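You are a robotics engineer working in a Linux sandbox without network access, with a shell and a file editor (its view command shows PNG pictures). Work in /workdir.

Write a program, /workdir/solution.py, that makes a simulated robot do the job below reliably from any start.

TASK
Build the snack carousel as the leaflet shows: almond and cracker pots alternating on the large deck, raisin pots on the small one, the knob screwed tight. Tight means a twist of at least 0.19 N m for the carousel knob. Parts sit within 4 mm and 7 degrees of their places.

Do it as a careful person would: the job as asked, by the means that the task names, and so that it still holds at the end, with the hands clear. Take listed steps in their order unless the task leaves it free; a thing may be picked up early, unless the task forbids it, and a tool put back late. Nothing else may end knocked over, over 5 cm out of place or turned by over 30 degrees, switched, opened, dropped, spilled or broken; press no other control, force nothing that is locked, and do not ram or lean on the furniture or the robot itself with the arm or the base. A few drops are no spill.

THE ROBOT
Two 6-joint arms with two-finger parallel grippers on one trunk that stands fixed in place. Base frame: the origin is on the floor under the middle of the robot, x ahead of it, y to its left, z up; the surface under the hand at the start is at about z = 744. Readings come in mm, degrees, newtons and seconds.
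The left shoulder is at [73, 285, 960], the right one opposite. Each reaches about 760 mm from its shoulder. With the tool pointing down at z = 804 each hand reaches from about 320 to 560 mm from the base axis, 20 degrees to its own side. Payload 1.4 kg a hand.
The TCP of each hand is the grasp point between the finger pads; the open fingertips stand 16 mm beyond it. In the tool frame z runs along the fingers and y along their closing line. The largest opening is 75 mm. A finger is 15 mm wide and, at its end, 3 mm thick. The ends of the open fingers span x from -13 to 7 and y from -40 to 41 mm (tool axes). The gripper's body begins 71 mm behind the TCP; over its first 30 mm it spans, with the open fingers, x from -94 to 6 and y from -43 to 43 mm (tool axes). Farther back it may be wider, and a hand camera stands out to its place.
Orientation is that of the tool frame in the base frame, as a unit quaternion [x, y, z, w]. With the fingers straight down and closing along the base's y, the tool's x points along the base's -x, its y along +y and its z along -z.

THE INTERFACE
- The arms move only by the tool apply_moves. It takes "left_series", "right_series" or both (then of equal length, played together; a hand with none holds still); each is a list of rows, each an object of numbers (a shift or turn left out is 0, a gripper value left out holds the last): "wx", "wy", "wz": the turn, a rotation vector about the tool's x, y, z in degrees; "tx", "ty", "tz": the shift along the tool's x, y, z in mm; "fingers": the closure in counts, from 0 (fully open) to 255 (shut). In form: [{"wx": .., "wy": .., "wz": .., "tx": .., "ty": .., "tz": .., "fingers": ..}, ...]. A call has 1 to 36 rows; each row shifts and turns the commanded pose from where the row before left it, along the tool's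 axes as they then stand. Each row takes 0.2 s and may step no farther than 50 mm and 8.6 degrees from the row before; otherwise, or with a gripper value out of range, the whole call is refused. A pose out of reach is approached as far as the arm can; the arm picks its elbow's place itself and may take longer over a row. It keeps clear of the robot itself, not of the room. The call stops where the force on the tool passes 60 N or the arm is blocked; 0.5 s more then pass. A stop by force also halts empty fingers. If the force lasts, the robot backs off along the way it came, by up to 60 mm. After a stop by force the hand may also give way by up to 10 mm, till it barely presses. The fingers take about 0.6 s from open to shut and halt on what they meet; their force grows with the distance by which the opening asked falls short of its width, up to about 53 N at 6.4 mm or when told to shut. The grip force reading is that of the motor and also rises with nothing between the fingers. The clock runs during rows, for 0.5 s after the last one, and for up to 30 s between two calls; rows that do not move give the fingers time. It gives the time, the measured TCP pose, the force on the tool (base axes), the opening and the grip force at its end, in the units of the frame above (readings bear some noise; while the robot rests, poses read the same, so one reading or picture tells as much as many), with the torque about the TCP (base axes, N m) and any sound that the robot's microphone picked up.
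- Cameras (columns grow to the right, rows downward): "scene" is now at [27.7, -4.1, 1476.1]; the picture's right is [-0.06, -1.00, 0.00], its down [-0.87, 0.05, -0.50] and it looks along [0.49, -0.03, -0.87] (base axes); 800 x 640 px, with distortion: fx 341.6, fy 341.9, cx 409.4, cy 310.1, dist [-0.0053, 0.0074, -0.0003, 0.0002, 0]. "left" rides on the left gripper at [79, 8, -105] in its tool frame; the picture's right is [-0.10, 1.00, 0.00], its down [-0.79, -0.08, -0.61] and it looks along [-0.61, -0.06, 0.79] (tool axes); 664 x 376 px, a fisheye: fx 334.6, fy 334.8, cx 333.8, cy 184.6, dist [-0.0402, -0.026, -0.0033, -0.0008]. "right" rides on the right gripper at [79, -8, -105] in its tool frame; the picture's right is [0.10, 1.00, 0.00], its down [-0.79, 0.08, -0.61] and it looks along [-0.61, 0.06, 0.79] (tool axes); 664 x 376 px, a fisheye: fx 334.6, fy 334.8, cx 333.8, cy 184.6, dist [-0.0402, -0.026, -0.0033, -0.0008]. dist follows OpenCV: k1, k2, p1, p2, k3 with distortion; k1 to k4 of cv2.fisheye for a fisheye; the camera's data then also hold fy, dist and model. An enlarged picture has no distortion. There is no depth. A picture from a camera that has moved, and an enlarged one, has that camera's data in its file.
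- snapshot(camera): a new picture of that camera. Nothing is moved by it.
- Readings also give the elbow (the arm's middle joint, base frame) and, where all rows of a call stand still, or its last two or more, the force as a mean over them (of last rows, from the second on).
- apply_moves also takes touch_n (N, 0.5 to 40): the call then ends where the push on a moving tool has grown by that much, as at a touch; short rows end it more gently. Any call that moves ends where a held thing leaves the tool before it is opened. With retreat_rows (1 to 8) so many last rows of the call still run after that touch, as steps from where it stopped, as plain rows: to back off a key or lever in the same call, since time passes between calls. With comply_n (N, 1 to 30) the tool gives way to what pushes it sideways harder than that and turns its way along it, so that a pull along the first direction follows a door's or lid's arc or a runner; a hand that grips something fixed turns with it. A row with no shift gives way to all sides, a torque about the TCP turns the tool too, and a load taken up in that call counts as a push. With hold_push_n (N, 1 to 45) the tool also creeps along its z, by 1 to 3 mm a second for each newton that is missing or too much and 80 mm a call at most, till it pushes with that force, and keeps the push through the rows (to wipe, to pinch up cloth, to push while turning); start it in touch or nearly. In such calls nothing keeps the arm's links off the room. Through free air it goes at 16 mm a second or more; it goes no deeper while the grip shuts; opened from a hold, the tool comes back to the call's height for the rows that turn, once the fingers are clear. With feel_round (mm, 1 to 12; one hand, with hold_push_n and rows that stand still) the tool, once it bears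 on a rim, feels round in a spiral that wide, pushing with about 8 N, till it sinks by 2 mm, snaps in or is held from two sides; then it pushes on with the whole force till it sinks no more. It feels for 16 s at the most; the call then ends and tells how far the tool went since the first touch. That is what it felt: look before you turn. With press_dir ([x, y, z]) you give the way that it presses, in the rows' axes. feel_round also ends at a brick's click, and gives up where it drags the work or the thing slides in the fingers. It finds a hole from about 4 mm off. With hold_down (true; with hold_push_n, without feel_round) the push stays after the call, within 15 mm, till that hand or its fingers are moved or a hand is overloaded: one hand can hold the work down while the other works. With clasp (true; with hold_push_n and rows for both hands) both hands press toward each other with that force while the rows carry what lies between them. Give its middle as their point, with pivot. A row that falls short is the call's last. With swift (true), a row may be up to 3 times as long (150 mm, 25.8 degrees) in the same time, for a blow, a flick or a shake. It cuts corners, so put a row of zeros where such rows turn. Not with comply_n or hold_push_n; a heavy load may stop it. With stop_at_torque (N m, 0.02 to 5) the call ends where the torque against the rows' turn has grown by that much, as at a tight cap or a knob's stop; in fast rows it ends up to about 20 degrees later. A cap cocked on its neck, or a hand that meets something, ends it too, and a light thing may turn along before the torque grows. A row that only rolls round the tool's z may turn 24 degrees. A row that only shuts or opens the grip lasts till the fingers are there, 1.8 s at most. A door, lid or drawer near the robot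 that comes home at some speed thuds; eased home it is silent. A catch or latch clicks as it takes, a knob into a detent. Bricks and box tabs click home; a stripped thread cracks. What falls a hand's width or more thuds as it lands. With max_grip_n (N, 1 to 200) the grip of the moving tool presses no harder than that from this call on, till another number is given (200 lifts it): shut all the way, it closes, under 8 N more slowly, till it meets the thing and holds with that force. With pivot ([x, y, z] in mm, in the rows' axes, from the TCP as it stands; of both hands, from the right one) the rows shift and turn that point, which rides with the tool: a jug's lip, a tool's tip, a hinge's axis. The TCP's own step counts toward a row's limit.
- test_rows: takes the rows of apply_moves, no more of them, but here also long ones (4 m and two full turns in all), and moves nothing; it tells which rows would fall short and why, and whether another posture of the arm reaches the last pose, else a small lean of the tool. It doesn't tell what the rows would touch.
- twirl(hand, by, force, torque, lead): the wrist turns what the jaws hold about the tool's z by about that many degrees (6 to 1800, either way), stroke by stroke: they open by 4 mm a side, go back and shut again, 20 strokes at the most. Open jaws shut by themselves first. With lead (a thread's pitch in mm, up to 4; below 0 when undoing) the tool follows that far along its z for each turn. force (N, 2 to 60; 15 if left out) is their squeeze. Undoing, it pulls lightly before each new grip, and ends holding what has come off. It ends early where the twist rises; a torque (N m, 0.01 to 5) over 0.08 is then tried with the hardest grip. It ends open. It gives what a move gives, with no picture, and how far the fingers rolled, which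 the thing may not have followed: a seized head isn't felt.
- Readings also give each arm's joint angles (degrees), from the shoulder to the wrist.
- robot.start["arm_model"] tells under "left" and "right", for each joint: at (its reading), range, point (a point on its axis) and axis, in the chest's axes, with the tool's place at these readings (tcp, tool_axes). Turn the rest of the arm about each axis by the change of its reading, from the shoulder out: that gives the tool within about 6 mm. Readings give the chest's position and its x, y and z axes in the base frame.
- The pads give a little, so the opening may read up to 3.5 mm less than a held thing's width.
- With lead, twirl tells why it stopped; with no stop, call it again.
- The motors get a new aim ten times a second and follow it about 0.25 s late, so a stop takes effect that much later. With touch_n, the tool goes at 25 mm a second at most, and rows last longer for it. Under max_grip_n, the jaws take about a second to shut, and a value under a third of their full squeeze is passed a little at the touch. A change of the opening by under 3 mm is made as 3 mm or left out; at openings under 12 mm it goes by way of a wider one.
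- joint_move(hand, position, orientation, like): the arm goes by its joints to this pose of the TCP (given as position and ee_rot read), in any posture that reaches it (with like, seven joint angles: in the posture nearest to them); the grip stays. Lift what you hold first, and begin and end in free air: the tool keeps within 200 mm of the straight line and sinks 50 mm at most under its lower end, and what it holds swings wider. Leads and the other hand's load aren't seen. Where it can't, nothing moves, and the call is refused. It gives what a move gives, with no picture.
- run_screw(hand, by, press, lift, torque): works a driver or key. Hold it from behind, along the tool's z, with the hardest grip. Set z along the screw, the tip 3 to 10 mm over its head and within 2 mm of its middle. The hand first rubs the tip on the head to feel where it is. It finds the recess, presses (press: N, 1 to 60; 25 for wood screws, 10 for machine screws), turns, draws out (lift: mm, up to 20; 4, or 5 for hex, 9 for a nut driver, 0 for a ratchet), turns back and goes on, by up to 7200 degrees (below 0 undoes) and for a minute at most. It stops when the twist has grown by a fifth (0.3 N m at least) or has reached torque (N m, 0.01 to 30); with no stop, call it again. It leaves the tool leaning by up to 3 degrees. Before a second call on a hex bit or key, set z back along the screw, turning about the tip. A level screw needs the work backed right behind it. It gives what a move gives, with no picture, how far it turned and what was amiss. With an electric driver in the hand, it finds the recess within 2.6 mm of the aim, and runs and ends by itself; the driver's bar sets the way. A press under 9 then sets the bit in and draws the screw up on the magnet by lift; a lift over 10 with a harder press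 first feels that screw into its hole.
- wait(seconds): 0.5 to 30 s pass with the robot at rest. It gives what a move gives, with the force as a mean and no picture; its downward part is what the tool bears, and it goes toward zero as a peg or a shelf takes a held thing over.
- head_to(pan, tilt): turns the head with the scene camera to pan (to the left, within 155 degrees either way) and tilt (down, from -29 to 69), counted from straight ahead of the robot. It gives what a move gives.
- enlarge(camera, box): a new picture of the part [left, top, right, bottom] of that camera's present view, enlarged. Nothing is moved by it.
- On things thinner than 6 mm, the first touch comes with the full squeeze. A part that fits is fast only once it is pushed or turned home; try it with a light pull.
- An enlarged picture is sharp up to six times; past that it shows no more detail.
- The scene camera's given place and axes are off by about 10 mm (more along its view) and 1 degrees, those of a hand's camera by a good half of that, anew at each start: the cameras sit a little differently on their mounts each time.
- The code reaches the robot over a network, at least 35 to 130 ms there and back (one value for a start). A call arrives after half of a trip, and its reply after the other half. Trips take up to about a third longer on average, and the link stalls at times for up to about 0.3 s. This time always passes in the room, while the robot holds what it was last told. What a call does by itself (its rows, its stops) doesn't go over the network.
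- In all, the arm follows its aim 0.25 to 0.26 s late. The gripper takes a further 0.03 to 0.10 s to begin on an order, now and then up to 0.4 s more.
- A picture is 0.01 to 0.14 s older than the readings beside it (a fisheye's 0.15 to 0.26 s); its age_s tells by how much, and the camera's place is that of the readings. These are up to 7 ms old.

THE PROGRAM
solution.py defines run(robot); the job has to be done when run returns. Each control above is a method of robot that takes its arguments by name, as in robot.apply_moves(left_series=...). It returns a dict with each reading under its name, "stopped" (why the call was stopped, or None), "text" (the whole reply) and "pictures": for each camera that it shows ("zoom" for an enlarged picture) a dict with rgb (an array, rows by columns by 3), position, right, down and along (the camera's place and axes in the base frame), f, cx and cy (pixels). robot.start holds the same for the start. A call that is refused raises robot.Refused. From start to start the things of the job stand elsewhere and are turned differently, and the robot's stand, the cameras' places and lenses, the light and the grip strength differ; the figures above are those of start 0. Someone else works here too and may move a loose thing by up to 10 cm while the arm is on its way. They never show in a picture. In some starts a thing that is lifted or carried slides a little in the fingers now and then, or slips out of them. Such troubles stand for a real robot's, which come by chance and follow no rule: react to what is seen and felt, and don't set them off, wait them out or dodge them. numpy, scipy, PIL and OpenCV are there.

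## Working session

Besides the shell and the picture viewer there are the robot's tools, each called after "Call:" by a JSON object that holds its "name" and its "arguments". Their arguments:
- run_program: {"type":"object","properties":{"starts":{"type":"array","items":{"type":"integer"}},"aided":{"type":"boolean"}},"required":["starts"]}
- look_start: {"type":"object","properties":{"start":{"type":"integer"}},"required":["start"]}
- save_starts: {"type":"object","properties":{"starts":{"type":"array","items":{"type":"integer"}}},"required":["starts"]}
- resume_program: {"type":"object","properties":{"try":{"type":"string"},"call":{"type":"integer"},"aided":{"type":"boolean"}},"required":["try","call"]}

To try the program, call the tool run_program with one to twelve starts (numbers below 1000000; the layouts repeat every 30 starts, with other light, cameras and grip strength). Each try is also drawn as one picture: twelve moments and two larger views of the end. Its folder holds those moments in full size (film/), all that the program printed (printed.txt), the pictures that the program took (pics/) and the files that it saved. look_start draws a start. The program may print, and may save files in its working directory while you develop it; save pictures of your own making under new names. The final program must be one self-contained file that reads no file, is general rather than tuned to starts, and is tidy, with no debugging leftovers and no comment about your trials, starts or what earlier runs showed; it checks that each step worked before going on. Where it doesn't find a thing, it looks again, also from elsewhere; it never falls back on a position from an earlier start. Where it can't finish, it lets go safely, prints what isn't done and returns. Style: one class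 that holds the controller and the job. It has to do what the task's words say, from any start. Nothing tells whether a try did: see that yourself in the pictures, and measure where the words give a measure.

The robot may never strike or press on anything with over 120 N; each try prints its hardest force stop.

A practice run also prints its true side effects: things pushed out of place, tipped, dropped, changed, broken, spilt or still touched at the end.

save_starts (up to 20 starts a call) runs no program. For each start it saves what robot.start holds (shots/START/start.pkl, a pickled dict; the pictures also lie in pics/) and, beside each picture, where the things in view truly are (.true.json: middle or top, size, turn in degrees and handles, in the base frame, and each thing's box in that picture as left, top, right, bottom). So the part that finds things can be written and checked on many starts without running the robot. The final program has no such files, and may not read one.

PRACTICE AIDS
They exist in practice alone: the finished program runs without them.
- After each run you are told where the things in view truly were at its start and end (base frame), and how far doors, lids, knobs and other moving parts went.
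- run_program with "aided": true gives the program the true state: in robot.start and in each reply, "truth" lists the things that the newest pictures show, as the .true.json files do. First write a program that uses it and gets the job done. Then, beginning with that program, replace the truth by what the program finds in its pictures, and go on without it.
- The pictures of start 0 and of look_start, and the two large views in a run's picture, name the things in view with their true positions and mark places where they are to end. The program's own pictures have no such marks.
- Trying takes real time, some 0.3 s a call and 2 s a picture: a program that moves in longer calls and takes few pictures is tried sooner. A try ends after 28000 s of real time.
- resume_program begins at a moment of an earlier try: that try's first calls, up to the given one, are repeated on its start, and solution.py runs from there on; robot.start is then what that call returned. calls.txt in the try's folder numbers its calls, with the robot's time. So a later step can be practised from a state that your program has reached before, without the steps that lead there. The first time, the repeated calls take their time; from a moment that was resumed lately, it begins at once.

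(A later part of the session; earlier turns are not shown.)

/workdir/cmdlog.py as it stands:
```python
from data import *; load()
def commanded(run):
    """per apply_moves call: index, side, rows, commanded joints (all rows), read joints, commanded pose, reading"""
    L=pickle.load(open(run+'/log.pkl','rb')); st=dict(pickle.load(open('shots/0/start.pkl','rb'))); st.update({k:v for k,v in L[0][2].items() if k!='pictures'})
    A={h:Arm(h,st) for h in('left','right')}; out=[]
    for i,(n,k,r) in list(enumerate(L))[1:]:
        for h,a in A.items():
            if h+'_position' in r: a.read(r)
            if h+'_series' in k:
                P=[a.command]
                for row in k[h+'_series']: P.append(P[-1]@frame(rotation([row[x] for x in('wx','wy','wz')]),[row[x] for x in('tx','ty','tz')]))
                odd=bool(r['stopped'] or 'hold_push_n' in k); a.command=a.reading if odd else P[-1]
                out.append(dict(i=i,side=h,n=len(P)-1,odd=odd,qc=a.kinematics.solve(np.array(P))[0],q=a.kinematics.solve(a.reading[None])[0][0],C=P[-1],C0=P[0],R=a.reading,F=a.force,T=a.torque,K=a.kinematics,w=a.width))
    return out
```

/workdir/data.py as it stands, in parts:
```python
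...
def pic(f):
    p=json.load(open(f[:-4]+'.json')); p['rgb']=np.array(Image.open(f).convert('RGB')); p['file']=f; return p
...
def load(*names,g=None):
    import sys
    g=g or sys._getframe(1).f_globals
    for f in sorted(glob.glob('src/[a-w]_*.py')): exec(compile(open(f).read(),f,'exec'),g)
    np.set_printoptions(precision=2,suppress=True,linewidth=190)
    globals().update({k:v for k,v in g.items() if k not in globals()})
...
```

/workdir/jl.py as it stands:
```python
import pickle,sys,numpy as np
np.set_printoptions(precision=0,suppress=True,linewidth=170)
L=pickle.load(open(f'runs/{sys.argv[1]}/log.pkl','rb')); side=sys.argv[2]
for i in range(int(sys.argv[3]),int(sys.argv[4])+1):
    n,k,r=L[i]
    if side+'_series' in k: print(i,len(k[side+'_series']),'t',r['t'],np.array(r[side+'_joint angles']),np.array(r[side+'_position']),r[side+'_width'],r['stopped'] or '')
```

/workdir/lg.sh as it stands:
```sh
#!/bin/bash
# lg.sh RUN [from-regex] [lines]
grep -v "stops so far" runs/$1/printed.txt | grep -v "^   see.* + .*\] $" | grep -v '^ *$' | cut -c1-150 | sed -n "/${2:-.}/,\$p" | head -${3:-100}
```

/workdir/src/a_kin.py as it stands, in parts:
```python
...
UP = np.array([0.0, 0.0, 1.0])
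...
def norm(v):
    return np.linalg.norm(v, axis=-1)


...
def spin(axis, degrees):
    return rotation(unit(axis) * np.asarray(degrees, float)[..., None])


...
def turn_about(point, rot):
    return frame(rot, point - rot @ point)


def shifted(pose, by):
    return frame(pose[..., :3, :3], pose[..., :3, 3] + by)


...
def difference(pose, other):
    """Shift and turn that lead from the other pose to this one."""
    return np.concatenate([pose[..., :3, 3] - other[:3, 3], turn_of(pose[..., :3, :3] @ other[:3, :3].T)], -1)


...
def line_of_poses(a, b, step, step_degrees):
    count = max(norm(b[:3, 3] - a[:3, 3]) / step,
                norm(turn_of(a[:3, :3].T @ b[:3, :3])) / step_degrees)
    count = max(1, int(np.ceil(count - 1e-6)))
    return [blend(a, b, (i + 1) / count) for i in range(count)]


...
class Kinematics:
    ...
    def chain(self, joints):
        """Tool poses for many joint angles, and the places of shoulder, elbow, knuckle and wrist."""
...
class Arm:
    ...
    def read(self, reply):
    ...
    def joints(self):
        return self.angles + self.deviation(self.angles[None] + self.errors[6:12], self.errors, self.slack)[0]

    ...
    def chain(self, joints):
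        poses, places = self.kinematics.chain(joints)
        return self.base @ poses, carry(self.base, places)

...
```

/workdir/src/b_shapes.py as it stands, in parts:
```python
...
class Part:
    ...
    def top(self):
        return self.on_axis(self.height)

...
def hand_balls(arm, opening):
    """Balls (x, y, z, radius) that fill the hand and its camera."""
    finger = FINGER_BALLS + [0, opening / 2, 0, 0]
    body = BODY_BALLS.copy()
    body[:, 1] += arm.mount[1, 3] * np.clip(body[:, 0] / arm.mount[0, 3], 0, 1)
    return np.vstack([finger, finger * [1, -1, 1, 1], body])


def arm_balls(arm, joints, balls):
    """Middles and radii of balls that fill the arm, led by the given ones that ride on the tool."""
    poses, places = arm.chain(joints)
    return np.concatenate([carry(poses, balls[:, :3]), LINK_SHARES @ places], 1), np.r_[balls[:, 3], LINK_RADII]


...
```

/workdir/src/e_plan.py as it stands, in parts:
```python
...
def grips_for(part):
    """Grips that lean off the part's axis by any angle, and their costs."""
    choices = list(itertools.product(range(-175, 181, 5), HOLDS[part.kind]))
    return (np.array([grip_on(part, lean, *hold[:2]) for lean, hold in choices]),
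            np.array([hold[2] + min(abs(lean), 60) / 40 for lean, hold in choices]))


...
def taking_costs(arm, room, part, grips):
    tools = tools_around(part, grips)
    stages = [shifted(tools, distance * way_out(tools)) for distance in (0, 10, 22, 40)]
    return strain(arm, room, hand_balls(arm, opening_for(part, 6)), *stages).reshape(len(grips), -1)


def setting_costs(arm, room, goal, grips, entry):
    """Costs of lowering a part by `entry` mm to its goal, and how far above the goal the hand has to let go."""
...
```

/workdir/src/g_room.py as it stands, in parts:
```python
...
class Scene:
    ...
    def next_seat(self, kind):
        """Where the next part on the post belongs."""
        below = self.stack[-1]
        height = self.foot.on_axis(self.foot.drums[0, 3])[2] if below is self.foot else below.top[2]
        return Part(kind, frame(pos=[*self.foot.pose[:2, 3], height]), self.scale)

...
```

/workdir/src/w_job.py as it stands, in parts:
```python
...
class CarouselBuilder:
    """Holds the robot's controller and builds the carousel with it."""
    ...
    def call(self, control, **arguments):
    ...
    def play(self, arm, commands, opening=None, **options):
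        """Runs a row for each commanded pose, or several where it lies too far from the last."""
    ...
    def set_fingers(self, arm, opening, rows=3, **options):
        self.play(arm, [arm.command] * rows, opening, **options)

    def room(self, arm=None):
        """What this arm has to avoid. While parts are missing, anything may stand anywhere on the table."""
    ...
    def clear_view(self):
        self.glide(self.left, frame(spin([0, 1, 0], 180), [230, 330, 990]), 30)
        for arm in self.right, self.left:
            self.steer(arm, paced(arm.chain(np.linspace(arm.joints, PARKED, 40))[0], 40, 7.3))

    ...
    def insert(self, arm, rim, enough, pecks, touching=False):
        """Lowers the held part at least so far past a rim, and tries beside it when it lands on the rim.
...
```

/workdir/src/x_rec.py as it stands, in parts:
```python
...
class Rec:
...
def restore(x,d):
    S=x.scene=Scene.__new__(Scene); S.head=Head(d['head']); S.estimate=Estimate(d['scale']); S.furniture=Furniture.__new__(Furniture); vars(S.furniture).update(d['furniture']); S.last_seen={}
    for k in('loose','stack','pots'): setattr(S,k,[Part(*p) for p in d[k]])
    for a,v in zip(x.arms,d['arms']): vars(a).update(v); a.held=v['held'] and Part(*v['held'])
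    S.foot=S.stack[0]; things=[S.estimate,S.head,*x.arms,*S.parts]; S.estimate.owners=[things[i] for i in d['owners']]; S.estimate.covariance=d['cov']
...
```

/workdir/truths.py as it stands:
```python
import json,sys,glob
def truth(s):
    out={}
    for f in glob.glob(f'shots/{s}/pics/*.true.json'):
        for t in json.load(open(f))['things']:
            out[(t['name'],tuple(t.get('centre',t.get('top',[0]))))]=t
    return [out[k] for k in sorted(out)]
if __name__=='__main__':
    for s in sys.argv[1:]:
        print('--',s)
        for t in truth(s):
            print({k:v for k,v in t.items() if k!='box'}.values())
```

```bash
cd /workdir && sed -n 1,186p src/b_shapes.py
```

```text
# ------------------------------------------------------------------- parts
# Every part is a set of drums (x, y, bottom, top, radius below, radius above, bore), in mm at scale 1.

POTS = ("almond pot", "cracker pot", "raisin pot")
DECKS = ("large deck", "small deck")
WASHERS = ("bearing", "long spacer", "short spacer", "collar")


def ring_of(count, distance, drum):
    angles = 2 * np.pi * np.arange(count) / count
    return [(distance * np.cos(a), distance * np.sin(a), *drum) for a in angles]


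LARGE_POT = [(0, 0, 48, 60, 24, 24, 0), (0, 0, 0, 48, 23.2, 23.2, 0)]
DRUMS = {kind: np.array(drums, float) for kind, drums in {
    "almond pot": LARGE_POT,
    "cracker pot": LARGE_POT,
    "raisin pot": [(0, 0, 34.2, 46, 20, 20, 0), (0, 0, 0, 34.2, 19, 19, 0)],
    "bearing": [(0, 0, 8.4, 12, 23.9, 23.9, 5.3), (0, 0, 0, 3.6, 23.9, 23.9, 5.3), (0, 0, 3.9, 8.1, 22.5, 22.5, 5.3)],
    "long spacer": [(0, 0, 0, 40, 12, 12, 5.3)],
    "short spacer": [(0, 0, 0, 18, 12, 12, 5.3)],
    "collar": [(0, 0, 0, 9.4, 14.3, 14.3, 5.35)],
    "knob": [(0, 0, 19.5, 34, 19, 19, 0), (0, 0, 34, 40, 19, 13, 0), (0, 0, 14, 19.5, 12.5, 19, 0),
             (0, 0, 0, 14, 11, 11, 4.3)],
    "large deck": [(0, 0, 0, 7.4, 101, 101, 5.35), (0, 0, 7.9, 38, 15, 15, 5.35),
                   *ring_of(6, 70, (7.8, 13.8, 28.55, 28.55, 25.45))],
    "small deck": [(0, 0, 0, 7.4, 78, 78, 5.35), (0, 0, 7.9, 34, 15, 15, 5.35),
                   *ring_of(3, 50, (7.8, 13.8, 24.55, 24.55, 21.45))],
    "foot": [(0, 0, 0, 20, 75, 75, 0), (0, 0, 20, 172, 5, 5, 0), (0, 0, 172, 186, 3.8, 3.8, 0)],
}.items()}
MASSES = {"large deck": 0.27, "small deck": 0.16, "almond pot": 0.07, "cracker pot": 0.07, "raisin pot": 0.04,
          "bearing": 0.08, "knob": 0.04}
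TOP, BOTTOM, BORE_TOP, BORE_BOTTOM, FLANK = range(5)


class Part:
    """A part at a pose; its origin is the middle of its underside, its z the axis."""

    def __init__(self, kind, pose, scale):
        self.kind, self.pose, self.scale = kind, pose, scale

    @classmethod
    def around(cls, kind, middle, axis, scale):
        part = cls(kind, frame(aligning(UP, axis), middle), scale)
        return part.at(shifted(part.pose, -part.axis * part.height / 2))

    def at(self, pose):
        return Part(self.kind, pose, self.scale)

    def adjust(self, change):
        self.pose = nudge(self.middle, change) @ self.pose

    @property
    def mass(self):
        return MASSES.get(self.kind, 0.01) * self.scale ** 3

    @property
    def drums(self):
        return DRUMS[self.kind] * self.scale

    @property
    def height(self):
        return self.drums[:, 3].max()

    @property
    def radius(self):
        return self.drums[0, 4]

    @property
    def girth(self):
        """Its width where it is gripped."""
        return 2 * self.drums[int(self.kind in DECKS), 4]

    @property
    def axis(self):
        return self.pose[:3, 2]

    @property
    def middle(self):
        return self.on_axis(self.height / 2)

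    @property
    def core(self):
        """The middle of its first drum."""
        return self.on_axis(self.drums[0, 2:4].mean())

    @property
    def top(self):
        return self.on_axis(self.height)

    @property
    def tilt(self):
        return angle_between(self.axis, UP)

    @property
    def lowest(self):
        """Height of the lowest point."""
        drums, upright = self.drums, self.axis[2]
        return self.pose[2, 3] + (drums[:, 2:4] * upright - drums[:, 4:6] * np.sqrt(max(0, 1 - upright ** 2))).min()

    @property
    def flipped(self):
        return self.at(self.pose @ turn_about(self.height / 2 * UP, spin([1, 0, 0], 180)))

    def on_axis(self, height):
        return self.pose[:3, 3] + height * self.axis

    def rims(self):
        """For each of the main drums, points round its rims and its flank."""
        for x, y, z0, z1, radius, _, _ in self.drums[:2 if self.kind in DECKS else 4]:
            angles = np.linspace(0, 2 * np.pi, int(6 + radius / 2.5), endpoint=False)
            heights = np.linspace(z0, z1, 2 + int((z1 - z0) / 25))
            yield carry(self.pose, [(x + radius * np.cos(a), y + radius * np.sin(a), z) for z in heights for a in angles])

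    def distance(self, points):
        """Signed distance of points from the part's surface."""
        local = carry(inverse(self.pose), points)[..., None, :]
        drums = self.drums
        radial = norm(local[..., :2] - drums[:, :2]) - drums[:, 4:6].mean(1)
        axial = np.maximum(drums[:, 2] - local[..., 2], local[..., 2] - drums[:, 3])
        outside = np.hypot(np.maximum(radial, 0), np.maximum(axial, 0))
        return (outside + np.minimum(np.maximum(radial, axial), 0)).min(-1)

    def hides(self, points, eye, margin=-0.08):
        """Which points (in the part's own frame, as is the eye) lie behind it."""
        x, y, z0, z1, r0, r1, bore = self.drums.T
        way = eye - points
        rise = np.where(np.abs(way[:, 2:]) < 1e-6, 1e-6, way[:, 2:])
        ends = np.stack([(z0 - margin - points[:, 2:]) / rise, (z1 + margin - points[:, 2:]) / rise])
        first, last = np.maximum(ends.min(0), 0), np.minimum(ends.max(0), 1)
        px, py, dx, dy = points[:, :1] - x, points[:, 1:2] - y, way[:, :1], way[:, 1:2]
        nearest = np.clip(-(px * dx + py * dy) / (dx * dx + dy * dy + 1e-9), first, last)
        t = np.stack([first, last, nearest])
        radial = np.hypot(px + t * dx, py + t * dy)
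        wall = r0 + (r1 - r0) * (points[:, 2:] + t * rise - z0) / (z1 - z0) + margin
        return ((first < last) & (radial < wall).any(0) & (radial[:2].max(0) > bore - margin)).any(1)

    def outline(self, eye, spacing):
        """Visible edge points and their tangents in the part's own frame, each with (drum, edge, is a crease)."""
        eye = carry(inverse(self.pose), eye)
        points, tangents, tags = [], [], []
        for index, (x, y, z0, z1, r0, r1, bore) in enumerate(self.drums):
            bearing = np.arctan2(eye[1] - y, eye[0] - x)
            grazing = (r0 + (r1 - r0) * (eye[2] - z0) / (z1 - z0)) / max(np.hypot(eye[0] - x, eye[1] - y), 1e-6)
            for edge, z, r in ((TOP, z1, r1), (BOTTOM, z0, r0), (BORE_TOP, z1, bore), (BORE_BOTTOM, z0, bore)):
                face_seen = eye[2] > z if edge in (TOP, BORE_TOP) else eye[2] < z
                if r == 0 or (edge >= BORE_TOP and not face_seen and bore < z1 - z0):
                    continue
                count = int(np.clip(2 * np.pi * r / spacing, 14, 120))
                a = 2 * np.pi * np.arange(count) / count
                out = np.stack([np.cos(a), np.sin(a), 0 * a], 1)
                wall_seen = np.cos(a - bearing) > grazing
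                points.append([x, y, z] + r * out)
                tangents.append(out[:, [1, 0, 2]] * [-1, 1, 0])
                tags.append(np.stack([0 * a + index, 0 * a + edge, (wall_seen != (edge >= BORE_TOP)) == face_seen], 1))
            if abs(grazing) < 0.97:
                count = max(2, int((z1 - z0) * np.hypot(*unit(eye)[:2]) / spacing))
                for a in bearing + np.arccos(grazing) * np.array([-1, 1]):
                    out = np.array([np.cos(a), np.sin(a), 0])
                    along = (r1 - r0) * out + (z1 - z0) * UP
                    points.append([x, y, z0] + r0 * out + ((np.arange(count) + 0.5) / count)[:, None] * along)
                    tangents.append(np.tile(unit(along), (count, 1)))
                    tags.append(np.tile([index, FLANK, 0], (count, 1)))
        points, tangents, tags = np.vstack(points), np.vstack(tangents), np.vstack(tags).astype(int)
        seen = ~self.hides(points, eye)
        return points[seen], tangents[seen], tags[seen]


# -------------------------------------------------------------------- hand
# In the tool frame, with y counted outward from a finger's inner face.

FINGER_OUTLINE = np.array([(-47.6, 2.1, -32.2), (-17.1, 0, 1.35), (-4.2, -0.07, 15.38), (5.93, 0, 15.5),
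                           (6.57, 2.6, 15.92), (6.45, 7.06, -8.6), (6.8, 7.6, -12.32), (6.8, 21.76, -46.22)])
# Rows of balls that fill a finger: z, radius, first x, last x, count.
FINGER_ROWS = [(14.5, 1.5, -3.5, 4.5, 3), (9, 2, -8, 4, 3), (2, 2.6, -14, 3.5, 4), (-7, 3.6, -21, 2.5, 4),
               (-18, 5.3, -31, 0.7, 4), (-31, 8, -41, -2, 4), (-46, 11, -56, -5, 4), (-67, 12.5, -78, -6, 5)]
FINGER_BALLS = np.array([(x, r, z, r) for z, r, first, last, count in FINGER_ROWS
                         for x in np.linspace(first, last, count)])
BODY_BALLS = np.array([*((x, y, -82, 11) for x in (-83, -63, -44, -24, -5) for y in (-32, -16, 0, 16, 32)),
                       (-44, 0, -118, 36), (-78, 0, -105, 18), *((x, 0, -120, 7) for x in range(0, 71, 12)),
                       (86, 0, -113, 16)], float)
# Balls along the links: shares of shoulder, elbow, knuckle and wrist in their places, and their radii.
LINK_SHARES = np.array([(0.5, 0.5, 0, 0), (0.25, 0.75, 0, 0), *((0, 1 - s, s, 0) for s in np.arange(7) / 6),
                        (0, 0, 0.5, 0.5), (0, 0, 0, 1)])
LINK_RADII = np.array([40, 45, 60, 55, 50, 45, 42, 42, 45, 48, 48])
```

```bash
cd /workdir && export OMP_NUM_THREADS=1 OPENBLAS_NUM_THREADS=1; cat > off.py <<'E'
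"""offline helper: x=state(run,call)"""
from data import *; load()
import time
exec(open('src/x_rec.py').read())
def state(run,call=None):
    run='runs/'+run; L=pickle.load(open(run+'/log.pkl','rb')); st=dict(L[0][2]); st['pictures']={c:pic(run+f'/pics/000_{c}.png') for c in('left','right','scene')}
    class R: start=st
    x=CarouselBuilder(R); S=pickle.load(open(run+'/state.pkl','rb'))['states']; restore(x,S[min(S) if call is None else call]); return x
E
cat > t.py <<'E'
from off import *
x=state('018_start10'); sc=x.scene; print(sc.foot.top, [ (b[0][:3,3]) for b in sc.furniture.boxes])
seat=sc.next_seat('bearing'); entry=sc.foot.top[2]-seat.pose[2,3]
G,gc=grips_for(seat)
for a in x.arms:
    c,s=setting_costs(a,x.room(),seat,G,entry); print(a.side,'set',[(i//3*5-175,i%3,round(c[i].min(),1)) for i in range(len(G)) if np.isfinite(c[i].min())])
    p=[p for p in sc.loose if p.kind=='bearing'][0]
    c=taking_costs(a,x.room(),p,G); print(a.side,'take',[(i//3*5-175,i%3,round(c[i].min(),1)) for i in range(len(G)) if np.isfinite(c[i].min())])
    print(a.errors)
a=x.left; m,r=arm_balls(a,np.array([[87.1, 8.4, 103.3, 60.0, 124.8, 80.3]]),hand_balls(a,75)); d=norm(m[0,:,:2])-r; i=d.argsort()[:4]; print(m[0,i],r[i],d[i])
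E
python3 t.py | sed 's/np.float64//g'
```

```text
[594.9 -18.7 917.4] [array([841.8, -15.2, 844.2]), array([ 602.5, -813.3,  740.2]), array([1115.6,  -11.8,  740.2])]
left set [(-100, 0, (10.6)), (-100, 1, (10.7)), (-100, 2, (10.7)), (-95, 0, (9.4)), (-95, 1, (9.4)), (-95, 2, (9.4)), (-90, 0, (8.6)), (-90, 1, (8.5)), (-90, 2, (8.4)), (-85, 0, (7.5)), (-85, 1, (7.5)), (-85, 2, (7.4)), (-80, 0, (6.6)), (-80, 1, (6.6)), (-80, 2, (6.5)), (-75, 0, (5.6)), (-75, 1, (5.5)), (-75, 2, (5.4)), (-70, 0, (4.6)), (-70, 1, (4.5)), (-70, 2, (4.3)), (-65, 0, (3.5)), (-65, 1, (3.4)), (-65, 2, (3.3)), (-60, 0, (2.5)), (-60, 1, (2.3)), (-60, 2, (2.2)), (-55, 0, (2.2)), (-55, 1, (2.0)), (-55, 2, (1.8)), (-50, 0, (5.1)), (-50, 1, (4.8)), (-50, 2, (4.5)), (-45, 0, (5.9)), (-45, 1, (5.4)), (-45, 2, (5.1))]
left take []
[13.2  3.5 -5.7 -0.1 -0.6 -0.2  0.4 -1.9  1.3  2.1  1.3 -0.3  0.1 -0.1  0.5  0.9 -0.1 -0.8  0.1 -1.  -0.1 -0.1 -0. ]
right set [(-100, 0, (10.5)), (-100, 1, (10.6)), (-100, 2, (10.6)), (-95, 0, (9.4)), (-95, 1, (9.4)), (-95, 2, (9.4)), (-90, 0, (8.6)), (-90, 1, (8.5)), (-90, 2, (8.4)), (-85, 0, (7.5)), (-85, 1, (7.5)), (-85, 2, (7.4)), (-80, 0, (6.6)), (-80, 1, (6.6)), (-80, 2, (6.5)), (-75, 0, (5.6)), (-75, 1, (5.5)), (-75, 2, (5.4)), (-70, 0, (4.6)), (-70, 1, (4.5)), (-70, 2, (4.3)), (-65, 0, (3.5)), (-65, 1, (3.4)), (-65, 2, (3.3)), (-60, 0, (2.5)), (-60, 1, (2.3)), (-60, 2, (2.2)), (-55, 0, (2.2)), (-55, 1, (2.0)), (-55, 2, (1.8)), (-50, 0, (5.1)), (-50, 1, (4.8)), (-50, 2, (4.5)), (-45, 0, (5.9)), (-45, 1, (5.4)), (-45, 2, (5.1)), (-40, 0, (6.6)), (-40, 1, (6.5)), (-40, 2, (6.1))]
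right take [(-35, 2, (4.7)), (-30, 2, (1.7)), (-25, 2, (1.6)), (-20, 2, (1.5)), (-15, 2, (1.5)), (-10, 2, (1.5)), (-5, 2, (1.4)), (0, 1, (7.8)), (0, 2, (1.4)), (5, 2, (1.4)), (10, 2, (1.5)), (15, 2, (1.6)), (20, 2, (1.6)), (25, 2, (1.7)), (30, 2, (1.7)), (35, 2, (1.8))]
[-16.4   7.7  17.   -0.2  -0.4   0.   -0.6  -2.3   4.3  -6.3  -1.5  -2.2   0.3  -0.4   0.7   0.8  -0.1  -0.8   0.3  -1.1   0.2  -0.1  -0. ]
[[  13.4   -6.1  987.8]
 [  30.    -8.9 1008.9]
 [  39.6  -10.6 1016. ]
 [  85.8   -9.5 1144.3]] [16.  7.  7. 48.] [-1.3 24.3 34.  38.3]
```

```bash
cd /workdir && export OMP_NUM_THREADS=1 OPENBLAS_NUM_THREADS=1; grep closed runs/018_start10/printed.txt | cut -c18- | tr '\n' ' ' | cut -c1-1200; echo; cat > ms.py <<'E'
import pickle,sys,numpy as np
np.set_printoptions(precision=1,suppress=True,linewidth=170)
M=np.array(pickle.load(open(f'runs/{sys.argv[1]}/state.pkl','rb'))['misses'],float)
if len(sys.argv)>2:
    for m in M:
        if int(sys.argv[2])<=m[14]<=int(sys.argv[3]): print(int(m[14]),'T' if m[0] else ' ',int(m[1]),m[2:5],m[5:8],m[8:14],'%.2f'%m[15])
else:
    F=M[M[:,0]==0]; print(np.percentile(np.linalg.norm(F[:,2:5],axis=1),[50,75,90,97]),np.median(abs(F[:,8:14]),0)*10)
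E
for r in 0 5 10 19; do python3 ms.py 018_start$r; done; python3 ms.py 018_start10 885 906
```

```text
8 [ 0.5 -1.   2.1] 8 [-0.7 -0.3 -0.2] 8 [-0.6  0.1  1.3] 8 [-0.5 -0.1 -1. ] 8 [0.9 1.1 2.6] 8 [-0.  -0.1  1.2] 8 [-0.5  0.2 -0.1] 8 [1.8 0.1 2. ] 9 [-0.2  0.1  1.4] 8 [-1.9 -0.4 -1.4] 8 [-1.  -0.9 -2.4] 8 [0.6 0.4 0.2] 9 [ 1.4 -0.2  2.3] 8 [-1.8 -0.2 -2.4] 8 [0.6 0.6 0.7] 8 [-0.2  0.8 -0.2] 8 [0.8 0.2 0.7] 8 [-0.8 -0.6 -1.2] 8 [-1.4 -0.1 -2.4] 8 [-0.2  0.1  0.4] 9 [0.8 0.3 1. ] 8 [-0.2 -0.9  0. ] 8 [-0.7 -0.3 -1.5] 8 [-0.1 -0.8 -1.3] 8 [ 1.8 -0.4  2.1] 8 [-0.6  0.7 -0.1] 8 [ 0.8  0.1 -1.6] 8 [ 0.3  0.7 -0.6] 8 [ 2.6 -0.6 -0.2] 8 [1.2 0.1 0.7] 8 [4.  0.9 4.5] 8 [-0.4 -0.3 -1.2] 8 [4.  1.  5.3] 8 [-0.3 -0.2 -0.8] 8 [3.4 0.3 3.2] 8 [-0.   0.  -0.7] 9 [1.6 0.5 1.2] 9 [ 0.2 -0.4 -0.1] 9 [2.9 0.8 1.8] 9 [-0.3 -0.1  0.1] 9 [5.5 0.8 7.3] 9 [ 0.8 -1.   0.7] 

[  4.   58.3 473.7 683.9] [1.9 3.9 6.9 5.2 3.1 2.7]
[2.  3.6 7.  9.7] [1.4 2.2 2.9 2.4 1.6 1.8]
[2.  3.2 5.2 6.8] [0.7 1.7 3.  2.5 0.9 1. ]
[1.8 2.6 3.9 5.8] [0.8 1.7 2.6 2.6 1.1 1.3]
885   4 [0.9 0.4 0.5] [ 0.2 -0.4 -0.1] [-0.  -0.1  0.3 -0.6  0.   0.1] 0.06
886   12 [2.7 2.3 0. ] [0.  0.  0.2] [ 0.2  0.9 -1.8  0.9 -0.  -0. ] 0.06
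887   1 [4.3 1.3 2.5] [ 0.3 -0.7 -0.1] [ 0.   0.3 -1.  -0.  -0.1  0.2] 0.06
890 T 8 [ 5.5 -0.2  8.5] [-0.1 -1.1 -0. ] [ 0.1 -0.3 -1.1  0.3  0.2 -0.1] 0.06
891 T 4 [3.1 0.5 4.1] [ 0.  -0.4  0.3] [-0.   0.2 -1.2  0.6 -0.1 -0.3] 0.00
893   5 [4.4 0.5 4.5] [ 0.  -0.8  0.2] [ 0.   0.2 -1.3  0.3 -0.  -0.2] 0.00
896   1 [4.9 3.7 8.3] [ 0.  -1.2  0.1] [ 0.2 -0.1 -1.4  0.4  0.2  0.1] 0.00
899   5 [5.  0.2 7.3] [ 0.2 -1.4  0. ] [-0.1 -0.5 -0.3 -0.5 -0.  -0.1] 0.00
900   7 [4.3 0.  4.9] [ 0.1 -1.  -0. ] [ 0.1 -0.2 -0.5 -0.3 -0.  -0. ] 0.00
901   1 [ 3.4 -0.1  2.8] [ 0.1 -0.4 -0.1] [ 0.   0.4 -1.3  0.5  0.  -0. ] 0.00
902   1 [4.6 1.  4.8] [ 0.4 -0.7  0.1] [-0.1  0.2 -1.3  0.3 -0.3 -0. ] 0.00
904   4 [7.6 2.1 6. ] [ 0.3 -1.3  0. ] [ 0.1  0.6 -2.1  0.2 -0.1  0.1] 0.06
905   13 [ 4.  -0.3  6.6] [ 0.6 -1.4 -0.1] [-0.2 -1.   0.6 -1.1 -0.  -0.2] 0.06
906   2 [3.1 0.1 4.3] [ 0.5 -1.   0. ] [-0.2 -0.6  0.3 -0.8 -0.1 -0.1] 0.06
```

```bash
cd /workdir && export OMP_NUM_THREADS=1 OPENBLAS_NUM_THREADS=1; cat > t.py <<'E'
from cmdlog import *
import collections
np.set_printoptions(precision=2,suppress=True,linewidth=170)
for s in (5,10,19):
    run=f'runs/018_start{s}'; L=pickle.load(open(run+'/log.pkl','rb'))
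    C=collections.Counter(k for n,_,r in L for k in r); print({k:v for k,v in C.items() if v<200})
    for i,(n,_,r) in enumerate(L):
        for k in r:
            if 'reach' in k: print(i,r[k])
    O=commanded(run)
    for h in('left','right'):
        P=[o for o in O if o['side']==h and not o['odd']]
        for part in np.array_split(np.arange(len(P)),5 if h=='right' else 2):
            if len(part): print(h,P[part[0]]['i'],np.median([difference(P[i]['R'],P[i]['C']) for i in part],0),np.median([P[i]['q']-P[i]['qc'][-1] for i in part],0))
E
python3 t.py
```

```text
{'arm_model': 1, '3.55 times; it has an f, cx and cy of its own': 4, '3.56 times; it has an f, cx and cy of its own': 2, 'taken': 87, '1.79 times; it has an f, cx and cy of its own': 1, '1.74 times; it has an f, cx and cy of its own': 16, '1.75 times; it has an f, cx and cy of its own': 7, '1.81 times; it has an f, cx and cy of its own': 1, 'left hand out of reach, approached as far as the arm can': 2, '1.78 times; it has an f, cx and cy of its own': 2, '1.80 times; it has an f, cx and cy of its own': 1, 'stopped in row 16 (left hand)': 1, 'stopped in row 5 (left hand)': 1}
349 row 17 (row 17: the arm would meet the other arm; short by 4.0 mm and 1.0 degrees)
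352 row 1 (row 1: the arm would meet the other arm; short by 5.0 mm and 1.0 degrees)
left 2 [-0.44  4.48  1.27  0.19  0.03  1.39] [-0.63 -0.41  0.4  -0.08  0.17  0.69]
left 625 [1.77 6.75 3.23 0.04 0.24 1.64] [-0.64 -1.56 -1.8   0.48 -0.02  2.13]
right 3 [ 0.53 -0.46  0.18 -0.11  0.04  0.04] [-0.04  0.06 -0.15  0.22  0.05 -0.1 ]
right 146 [-0.68  0.74  0.63  0.02  0.23  0.06] [ 0.12 -0.   -0.18  0.35 -0.08  0.06]
right 267 [-0.37  1.31  0.64  0.    0.27  0.02] [ 0.16 -0.03 -0.28  0.42 -0.1   0.15]
right 365 [0.35 1.09 1.36 0.09 0.04 0.12] [ 0.09  0.14 -0.55  0.42 -0.11 -0.  ]
right 491 [ 0.05  0.78 -1.23 -0.12  0.41  0.14] [ 0.07  0.19 -0.27  0.36 -0.12 -0.03]
{'arm_model': 1, "left joints allow a turn about the tool's z of": 10, '2.88 times; it has an f, cx and cy of its own': 18, 'taken': 165}
left 2 [ 0.08  0.54 -0.38  0.03 -0.04  0.03] [-0.02 -0.13  0.35 -0.15  0.2   0.06]
left 17 [ 0.46  1.9  -0.15 -0.11 -0.05  0.19] [-0.27  0.05  0.2  -0.22 -0.08 -0.03]
right 3 [-0.15 -0.15  0.69  0.03  0.06  0.11] [-0.04 -0.06 -0.04  0.05 -0.06 -0.11]
right 229 [0.4  0.24 0.23 0.03 0.06 0.04] [ 0.02  0.25 -0.34  0.18 -0.02 -0.04]
right 407 [ 0.77 -0.54  2.03 -0.03  0.03  0.08] [-0.07  0.1  -0.49  0.42  0.   -0.17]
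right 585 [ 1.74 -0.83  1.19 -0.16  0.11  0.11] [-0.08  0.51 -0.94  0.69  0.08 -0.25]
right 761 [ 2.51 -1.1   2.35 -0.18 -0.01  0.15] [-0.17  0.44 -0.99  0.76  0.   -0.35]
{'arm_model': 1, '3.68 times; it has an f, cx and cy of its own': 15, 'taken': 101, '1.78 times; it has an f, cx and cy of its own': 3, '1.74 times; it has an f, cx and cy of its own': 20, 'stopped in row 5 (right hand)': 1, 'stopped in row 7 (right hand)': 1, 'stopped in row 8 (right hand)': 1, '1.75 times; it has an f, cx and cy of its own': 4, '1.73 times; it has an f, cx and cy of its own': 1, '1.79 times; it has an f, cx and cy of its own': 3, 'stopped in row 10 (right hand)': 1, 'stopped in row 5 (left hand)': 1, 'stopped in row 3 (left hand)': 1}
left 2 [ 1.37 -0.27  0.67 -0.22  0.28 -0.13] [-0.15  0.54 -0.67  0.14 -0.51 -0.17]
left 731 [ 1.64 -1.04  2.89 -0.58  0.19 -0.14] [-0.09 -0.07 -2.12  0.35 -0.57 -0.39]
right 3 [-2.84 -0.89 -3.12 -0.2   0.6   0.02] [ 0.06 -0.02  0.57  0.15 -0.    0.  ]
right 162 [ 0.08 -0.66 -0.1  -0.04 -0.13  0.09] [-0.02 -0.13  0.28 -0.21  0.07 -0.14]
right 299 [-1.27  0.04  1.41 -0.24  0.07  0.27] [ 0.16 -0.18 -0.03  0.41  0.12 -0.18]
right 450 [-1.84  0.29  1.08 -0.15  0.05  0.48] [ 0.22 -0.31  0.41  0.03 -0.   -0.31]
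right 576 [-1.44 -0.36 -1.5  -0.19  0.27  0.11] [ 0.07 -0.09  0.23  0.06 -0.01 -0.03]
```

```bash
cd /workdir && export OMP_NUM_THREADS=1 OPENBLAS_NUM_THREADS=1; cat > t.py <<'E'
from off import *
def gaps(run):
    x=state(run); L=pickle.load(open(f'runs/{run}/log.pkl','rb')); out=[]
    for a in x.arms: a.errors=a.errors*0
    for i,(n,k,r) in enumerate(L):
        if n!='apply_moves': continue
        for a in x.arms: a.read(r)
        (m1,r1),(m2,r2)=[arm_balls(a,a.joints[None],hand_balls(a,a.width)) for a in x.arms]
        D=cdist(m1[0],m2[0])-r1[:,None]-r2; p,q=np.unravel_index(D.argmin(),D.shape)
        nh=len(hand_balls(x.left,75)); name=lambda a,p: hand_balls(a,a.width)[p] if p<nh else 'link%d'%(p-nh)
        msg=[r[k] for k in r if 'reach' in k]+[r['stopped']]*('other' in (r['stopped'] or ''))
        out.append((D.min(),i,name(x.left,p),name(x.right,q),msg and msg[0][:70]))
    return out
for run in ('018_start5','018_start19','016_start0','016_start19'):
    G=gaps(run)
    for g in [g for g in G if g[4]][:3]+sorted(G,key=lambda g:g[0])[:4]: print(run,'%.0f'%g[0],*g[1:])
E
python3 t.py
```

```text
018_start5 60 349 [-56.  -48.5 -46.   11. ] link10 row 17 (row 17: the arm would meet the other arm; short by 4.0 mm and 
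018_start5 60 352 [-56.  -48.5 -46.   11. ] link10 row 1 (row 1: the arm would meet the other arm; short by 5.0 mm and 1.
018_start5 51 179 link9 link3 []
018_start5 60 352 [-56.  -48.5 -46.   11. ] link10 row 1 (row 1: the arm would meet the other arm; short by 5.0 mm and 1.
018_start5 60 349 [-56.  -48.5 -46.   11. ] link10 row 17 (row 17: the arm would meet the other arm; short by 4.0 mm and 
018_start5 62 527 [-56.  -48.3 -46.   11. ] link10 []
018_start19 60 280 [-78.  -50.  -67.   12.5] link4 []
018_start19 60 305 [-78.  -50.  -67.   12.5] link5 []
018_start19 62 427 link10 [-56.   48.4 -46.   11. ] []
018_start19 63 424 link6 [-78.   49.9 -67.   12.5] []
016_start0 61 456 [-56.  -48.5 -46.   11. ] link10 stopped in row 17 (left hand): the arm was blocked (arm near the other
016_start0 54 464 [-56.  -48.5 -46.   11. ] link10 row 2 (row 2: the arm would meet the other arm; short by 15.0 mm and 2
016_start0 54 467 [-56.  -48.5 -46.   11. ] link10 row 1 (row 1: the arm would meet the other arm; short by 8.0 mm and 1.
016_start0 49 131 link7 [-78.   50.  -67.   12.5] []
016_start0 54 77 [-56.   48.5 -46.   11. ] [  86.   -10.4 -113.    16. ] []
016_start0 54 464 [-56.  -48.5 -46.   11. ] link10 row 2 (row 2: the arm would meet the other arm; short by 15.0 mm and 2
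016_start0 54 467 [-56.  -48.5 -46.   11. ] link10 row 1 (row 1: the arm would meet the other arm; short by 8.0 mm and 1.
016_start19 42 76 [-78.  -50.  -67.   12.5] link9 row 17 (row 17: the arm would meet the other arm; short by 9.0 mm and 
016_start19 42 79 [-78.  -50.  -67.   12.5] link9 row 1 (row 1: the arm would meet the other arm; short by 5.0 mm and 1.
016_start19 42 79 [-78.  -50.  -67.   12.5] link9 row 1 (row 1: the arm would meet the other arm; short by 5.0 mm and 1.
016_start19 42 76 [-78.  -50.  -67.   12.5] link9 row 17 (row 17: the arm would meet the other arm; short by 9.0 mm and 
016_start19 72 111 [-41.  -45.5 -31.    8. ] link10 []
016_start19 127 114 [-31.  -42.8 -18.    5.3] [-83.  32. -82.  11.] []
```

```bash
cd /workdir && cat mk.py; cat > src/x8.py <<'E'
def run(robot):
    robot=Rec(robot); x=CarouselBuilder(robot); x.clear_view(); a=x.right
    np.set_printoptions(precision=2)
    def jm(pose,like=True):
        t=robot.t
        r=x.call('joint_move',hand='right',position=pose[:3,3].tolist(),orientation=Rotation.from_matrix(pose[:3,:3]).as_quat().tolist(),**({'like':np.insert(a.angles,2,0).tolist()} if like else {}))
        a.command=pose; print('jm %.1f'%(robot.t-t),difference(a.reading,pose),[k for k in r if not k.startswith(('left','right','chest','head'))])
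    def zero(): x.play(a,[a.command]); print('  zero',difference(a.reading,a.command))
    P=a.kinematics.chain(np.array([[5,20,90,60,90,10.]]))[0][0]
    x.play(a,line_of_poses(a.command,P,30,5)); print('at',difference(a.reading,a.command)); zero()
    jm(a.command); zero(); jm(a.command); zero()
    a.command=shifted(a.command,[6,0,0]); zero(); jm(a.command); zero(); zero()
    jm(shifted(a.command,[0,0,2])); zero(); jm(turn_about(a.command[:3,3],spin(UP,2))@a.command); zero()
    x.set_fingers(a,30); jm(a.command); print(a.width); zero(); print(a.width)
E
python3 mk.py src/x8.py
```

```text
"""mk.py [extra files] | mk.py resume RUN CALL [extra] | mk.py final"""
import sys,glob,pickle,base64,zlib,numpy as np
a=sys.argv[1:]; src=''.join(open(f).read() for f in sorted(glob.glob('src/[a-w]_*.py')))
if a[:1]==['final']:
    src=''.join(l for l in src.splitlines(True) if not l.rstrip().endswith('#D'))+'def run(robot):\n    CarouselBuilder(robot).build()\n'
else:
    src+=open('src/x_rec.py').read()
    if a[:1]==['resume']:
        run,call=a[1],int(a[2]); a=a[3:]; st=pickle.load(open(run+'/log.pkl','rb'))[0][2]
        for c,p in st['pictures'].items(): p['rgb']=np.zeros((640,800,3) if c=='scene' else (376,664,3),np.uint8)
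        src+='import base64,zlib\nRESUME=pickle.loads(zlib.decompress(base64.b64decode(%r)))\n'%base64.b64encode(zlib.compress(pickle.dumps(dict(start=st,state=pickle.load(open(run+'/state.pkl','rb'))['states'][call]))))
    src+=''.join(open(f).read() for f in a)
compile(src,'solution.py','exec'); open('solution.py','w').write(src)
```

Call:
{"name": "run_program", "arguments": {"starts": [0]}}

```text
start 0: the program ran to its end; ended at 24 s after 20 calls; force stops 0; side effects: none; picture: runs/019_start0/film.png
truly, at the start (base frame, mm): thrust bearing middle [370.0, -185.0, 758.0], turned -45.0 degrees; large deck middle [369.0, 238.0, 771.0], turned 172.0 degrees; almond pot middle [549.0, -137.0, 781.0], turned -126.0 degrees; cracker pot middle [531.0, -228.0, 781.0], turned 44.0 degrees; almond pot middle [390.0, -403.0, 781.0], turned 57.0 degrees; cracker pot middle [600.0, -303.0, 773.0], turned 165.0 degrees; almond pot middle [462.0, -233.0, 781.0], turned -116.0 degrees; cracker pot middle [426.0, -97.0, 776.0], turned -88.0 degrees; long spacer middle [394.0, -238.0, 772.0], turned -86.0 degrees; small deck middle [516.0, 486.0, 769.0], turned -49.0 degrees; raisin pot middle [553.0, -380.0, 775.0], turned 156.0 degrees; raisin pot middle [462.0, -313.0, 775.0], turned 91.0 degrees; raisin pot middle [466.0, -454.0, 775.0], turned -56.0 degrees; short spacer middle [347.0, -49.0, 753.0], turned 43.0 degrees; brass collar middle [393.0, -463.0, 757.0], turned 157.0 degrees; carousel knob middle [553.0, -473.0, 772.0], turned 112.0 degrees
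truly, at the end (base frame, mm): thrust bearing middle [370.0, -185.0, 758.0], turned -45.0 degrees; large deck middle [369.0, 238.0, 771.0], turned 172.0 degrees; almond pot middle [549.0, -137.0, 781.0], turned -126.0 degrees; cracker pot middle [531.0, -228.0, 781.0], turned 44.0 degrees; almond pot middle [390.0, -403.0, 781.0], turned 57.0 degrees; cracker pot middle [600.0, -303.0, 773.0], turned 165.0 degrees; almond pot middle [462.0, -233.0, 781.0], turned -116.0 degrees; cracker pot middle [426.0, -97.0, 776.0], turned -88.0 degrees; long spacer middle [394.0, -238.0, 772.0], turned -86.0 degrees; small deck middle [516.0, 486.0, 769.0], turned -49.0 degrees; raisin pot middle [553.0, -380.0, 775.0], turned 156.0 degrees; raisin pot middle [462.0, -313.0, 775.0], turned 91.0 degrees; raisin pot middle [466.0, -454.0, 775.0], turned -56.0 degrees; short spacer middle [347.0, -49.0, 753.0], turned 43.0 degrees; brass collar middle [393.0, -463.0, 757.0], turned 157.0 degrees; carousel knob middle [553.0, -473.0, 772.0], turned 112.0 degrees
at [-0.55 -0.86  1.13 -0.27 -0.28 -0.2 ]
  zero [-0.65 -1.06  1.13 -0.27 -0.28 -0.2 ]
jm 0.8 [-0.35 -1.26  1.13 -0.27 -0.28 -0.2 ] ['stopped', 'text', 't', 'pictures']
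  zero [-0.35 -1.16  1.13 -0.27 -0.28 -0.2 ]
jm 0.8 [-0.35 -1.16  1.13 -0.27 -0.28 -0.2 ] ['stopped', 'text', 't', 'pictures']
  zero [-0.35 -1.16  1.13 -0.27 -0.28 -0.2 ]
  zero [-6.35 -1.16  1.13 -0.27 -0.28 -0.2 ]
jm 0.8 [-0.95 -0.86  0.33 -0.27 -0.28 -0.2 ] ['stopped', 'text', 't', 'pictures']
  zero [-0.65 -0.96  0.73 -0.27 -0.4  -0.21]
  zero [-0.65 -0.96  0.73 -0.27 -0.4  -0.21]
jm 0.8 [ 0.05 -1.06  0.43 -0.26 -0.4  -0.32] ['stopped', 'text', 't', 'pictures']
  zero [ 0.05 -0.96  0.23 -0.26 -0.4  -0.32]
jm 0.8 [ 0.15 -1.26  0.73 -0.41 -0.07 -0.49] ['stopped', 'text', 't', 'pictures']
  zero [ 0.15 -1.26  0.73 -0.41 -0.07 -0.49]
jm 0.8 [-0.35 -0.76 -0.07 -0.09  0.03 -0.11] ['stopped', 'text', 't', 'pictures']
30.2
  zero [-0.35 -0.76 -0.07 -0.09  0.03 -0.11]
30.2
```

```bash
cd /workdir && ./lg.sh 018_start19 'STEP knob 0' 24; grep -E "hold|peck|sits|felt" runs/018_start5/printed.txt | cut -c1-110 | tail -32
```

```text
STEP knob 0 call 607 t 1112.3
 plan right knob [ 544. -503.  771.] tilt 0 lean -30 hold 0 cost 3.9 take 3.4 stops 0 seat
  closed 39.2/40.6 [ 0.1 -0.4  0. ]
   hold 621+0.75/0.6 624+0.70/0.6 618+0.84/0.6 [ 0.   0.2 -0.6] [-0.   0.3  0. ]
   peck [-0.5 -0.3] [-0.1  0.1 -2.1]
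   peck [-0.5 -0.3] [ 0.2 -0.5 -2. ]
   peck [-1.9 -1.3] [-1.  -0.9 -1.1]
   peck [-1.6  0.7] [-0.3  0.4 -1.4]
   peck [ 0.1 -1.7] [ 0.4 -1.  -1.5]
   peck [1.2 0.8] [2.3 1.7 2.2]
   peck [-3.3 -0.4] [-1.7 -0.2 -0.2]
   peck [-1.6 -2.9] [-0.9 -1.4 -0. ]
TROUBLE the knob did not go onto the stud
STEP knob 1 call 658 t 1187.6
   see 663 + foot 0.53/0.07 [-0.3 -0.2 -0. ] low 0.60 raisin pot
   hold 666+0.77/0.6 669+0.77/0.6 663+0.83/0.6 [0.6 0.  1.7] [-0.1 -2.9  0. ]
   peck [-0.5 -0.3] [-0.8  0.  -1.4]
   peck [-0.5 -0.3] [ 0.8  0.  -2.3]
   first 52.49637874071996 105.0
   sank [ 2.3 -7.   0.6] [ 0.4 -0.1  0. ] [-3.6 -4.9 -0.7]
STEP tight 0 call 679 t 1224.6
   strokes left 142.5 54.99999999999998
   see 684 - knob 0.11/1.00 [ 0.  0. -0.] low 0.11 knob
   see 687 - knob 0.09/0.96 [ 0. -0.  0.] low 0.09 knob
 plan left small deck [431. 468. 767.] tilt 0 lean 25 hold 0 cost 4.4 take 3.5 stops 0 seat
   hold 390+0.81/0.8 393+0.92/0.8 387+0.92/0.6 [ 2.1 -0.4  1.8] [-0.1  0.1  1.2]
   peck [-0.6  0.5] [ 0.5  0.9 -4.7]
   peck [-0.3  0.2] [ 0.2  0.3 -6.7]
   sits 0.93 off 1.2 tilt 0.1
 plan right raisin pot [ 459. -336.  773.] tilt 0 lean 0 hold 0 cost 2.7 take 2.0 stops 0 seat
   hold 425+0.77/0.6 422+0.84/0.6 [-1.   0.2 -0. ] [-0.  -0.7 -0.1]
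   peck [-0.7 -0.4] [-0.2  0.1 -8. ]
   sits 0.89 off 2.4 tilt 2.6
 plan right raisin pot [ 419. -438.  773.] tilt 0 lean 0 hold 0 cost 3.1 take 2.4 stops 0 seat
   hold 448+0.73/0.4 445+0.81/0.6 [ 0.4  0.  -0.8] [0.  1.9 0. ]
   peck [-0.6 -0.5] [ 1.  -1.  -7.2]
   sits 0.87 off 2.5 tilt 1.4
 plan right raisin pot [ 483. -514.  773.] tilt 0 lean 10 hold 0 cost 3.8 take 3.0 stops 0 seat
   hold 472+0.72/0.5 469+0.84/0.6 [ 1.1 -0.1 -0.4] [0.2 1.1 0.2]
   peck [-0.6 -0.5] [-0.4 -0.2 -6.8]
   sits 0.87 off 1.3 tilt 1.1
 plan right short spacer [ 351. -171.  758.] tilt 0 lean -20 hold 2 cost 5.0 take 3.4 stops 0 seat
   hold 496+0.67/0.6 499+0.84/0.4 493+0.73/0.7 [ 1.1  0.1 -1.2] [-0.1  1.1 -0.1]
   peck [-0.6 -0.5] [ 0.9  1.1 -5. ]
   peck [-0.3 -0.2] [-1.3 -0.4 -8. ]
   sits 0.85 off 0.8 tilt 0.0
 plan right collar [ 292. -408.  752.] tilt 33 lean 25 hold 1 cost 4.6 take 3.1 stops 0 seat
   hold 526+0.73/0.2 529+0.72/0.2 523+0.80/0.8 [-0.6  0.4  0.3] [0.  0.8 0.6]
   peck [-0.6 -0.5] [ -0.4  -1.1 -10.6]
   peck [-0.3 -0.2] [ 0.2  0.6 -7.3]
   sits 0.81 off 0.2 tilt 0.0
 plan right knob [ 341. -561.  761.] tilt 179 lean 130 hold 2 cost 19.0 take 5.7 stops 1 (array([ 440., -270.,
   hold 553+0.71/0.8 [-0.2  0.  -0.6] [-0.1  0.5  0. ]
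 plan right knob [ 444. -270.  769.] tilt 91 lean -75 hold 0 cost 3.9 take 3.6 stops 0 seat
   hold 574+0.88/0.3 577+0.82/0.6 571+0.73/0.7 [ 0.   0.2 -0.4] [ 0.3 -0.6 -0.4]
   peck [-0.5 -0.4] [-0.1 -1.2 -3.8]
```

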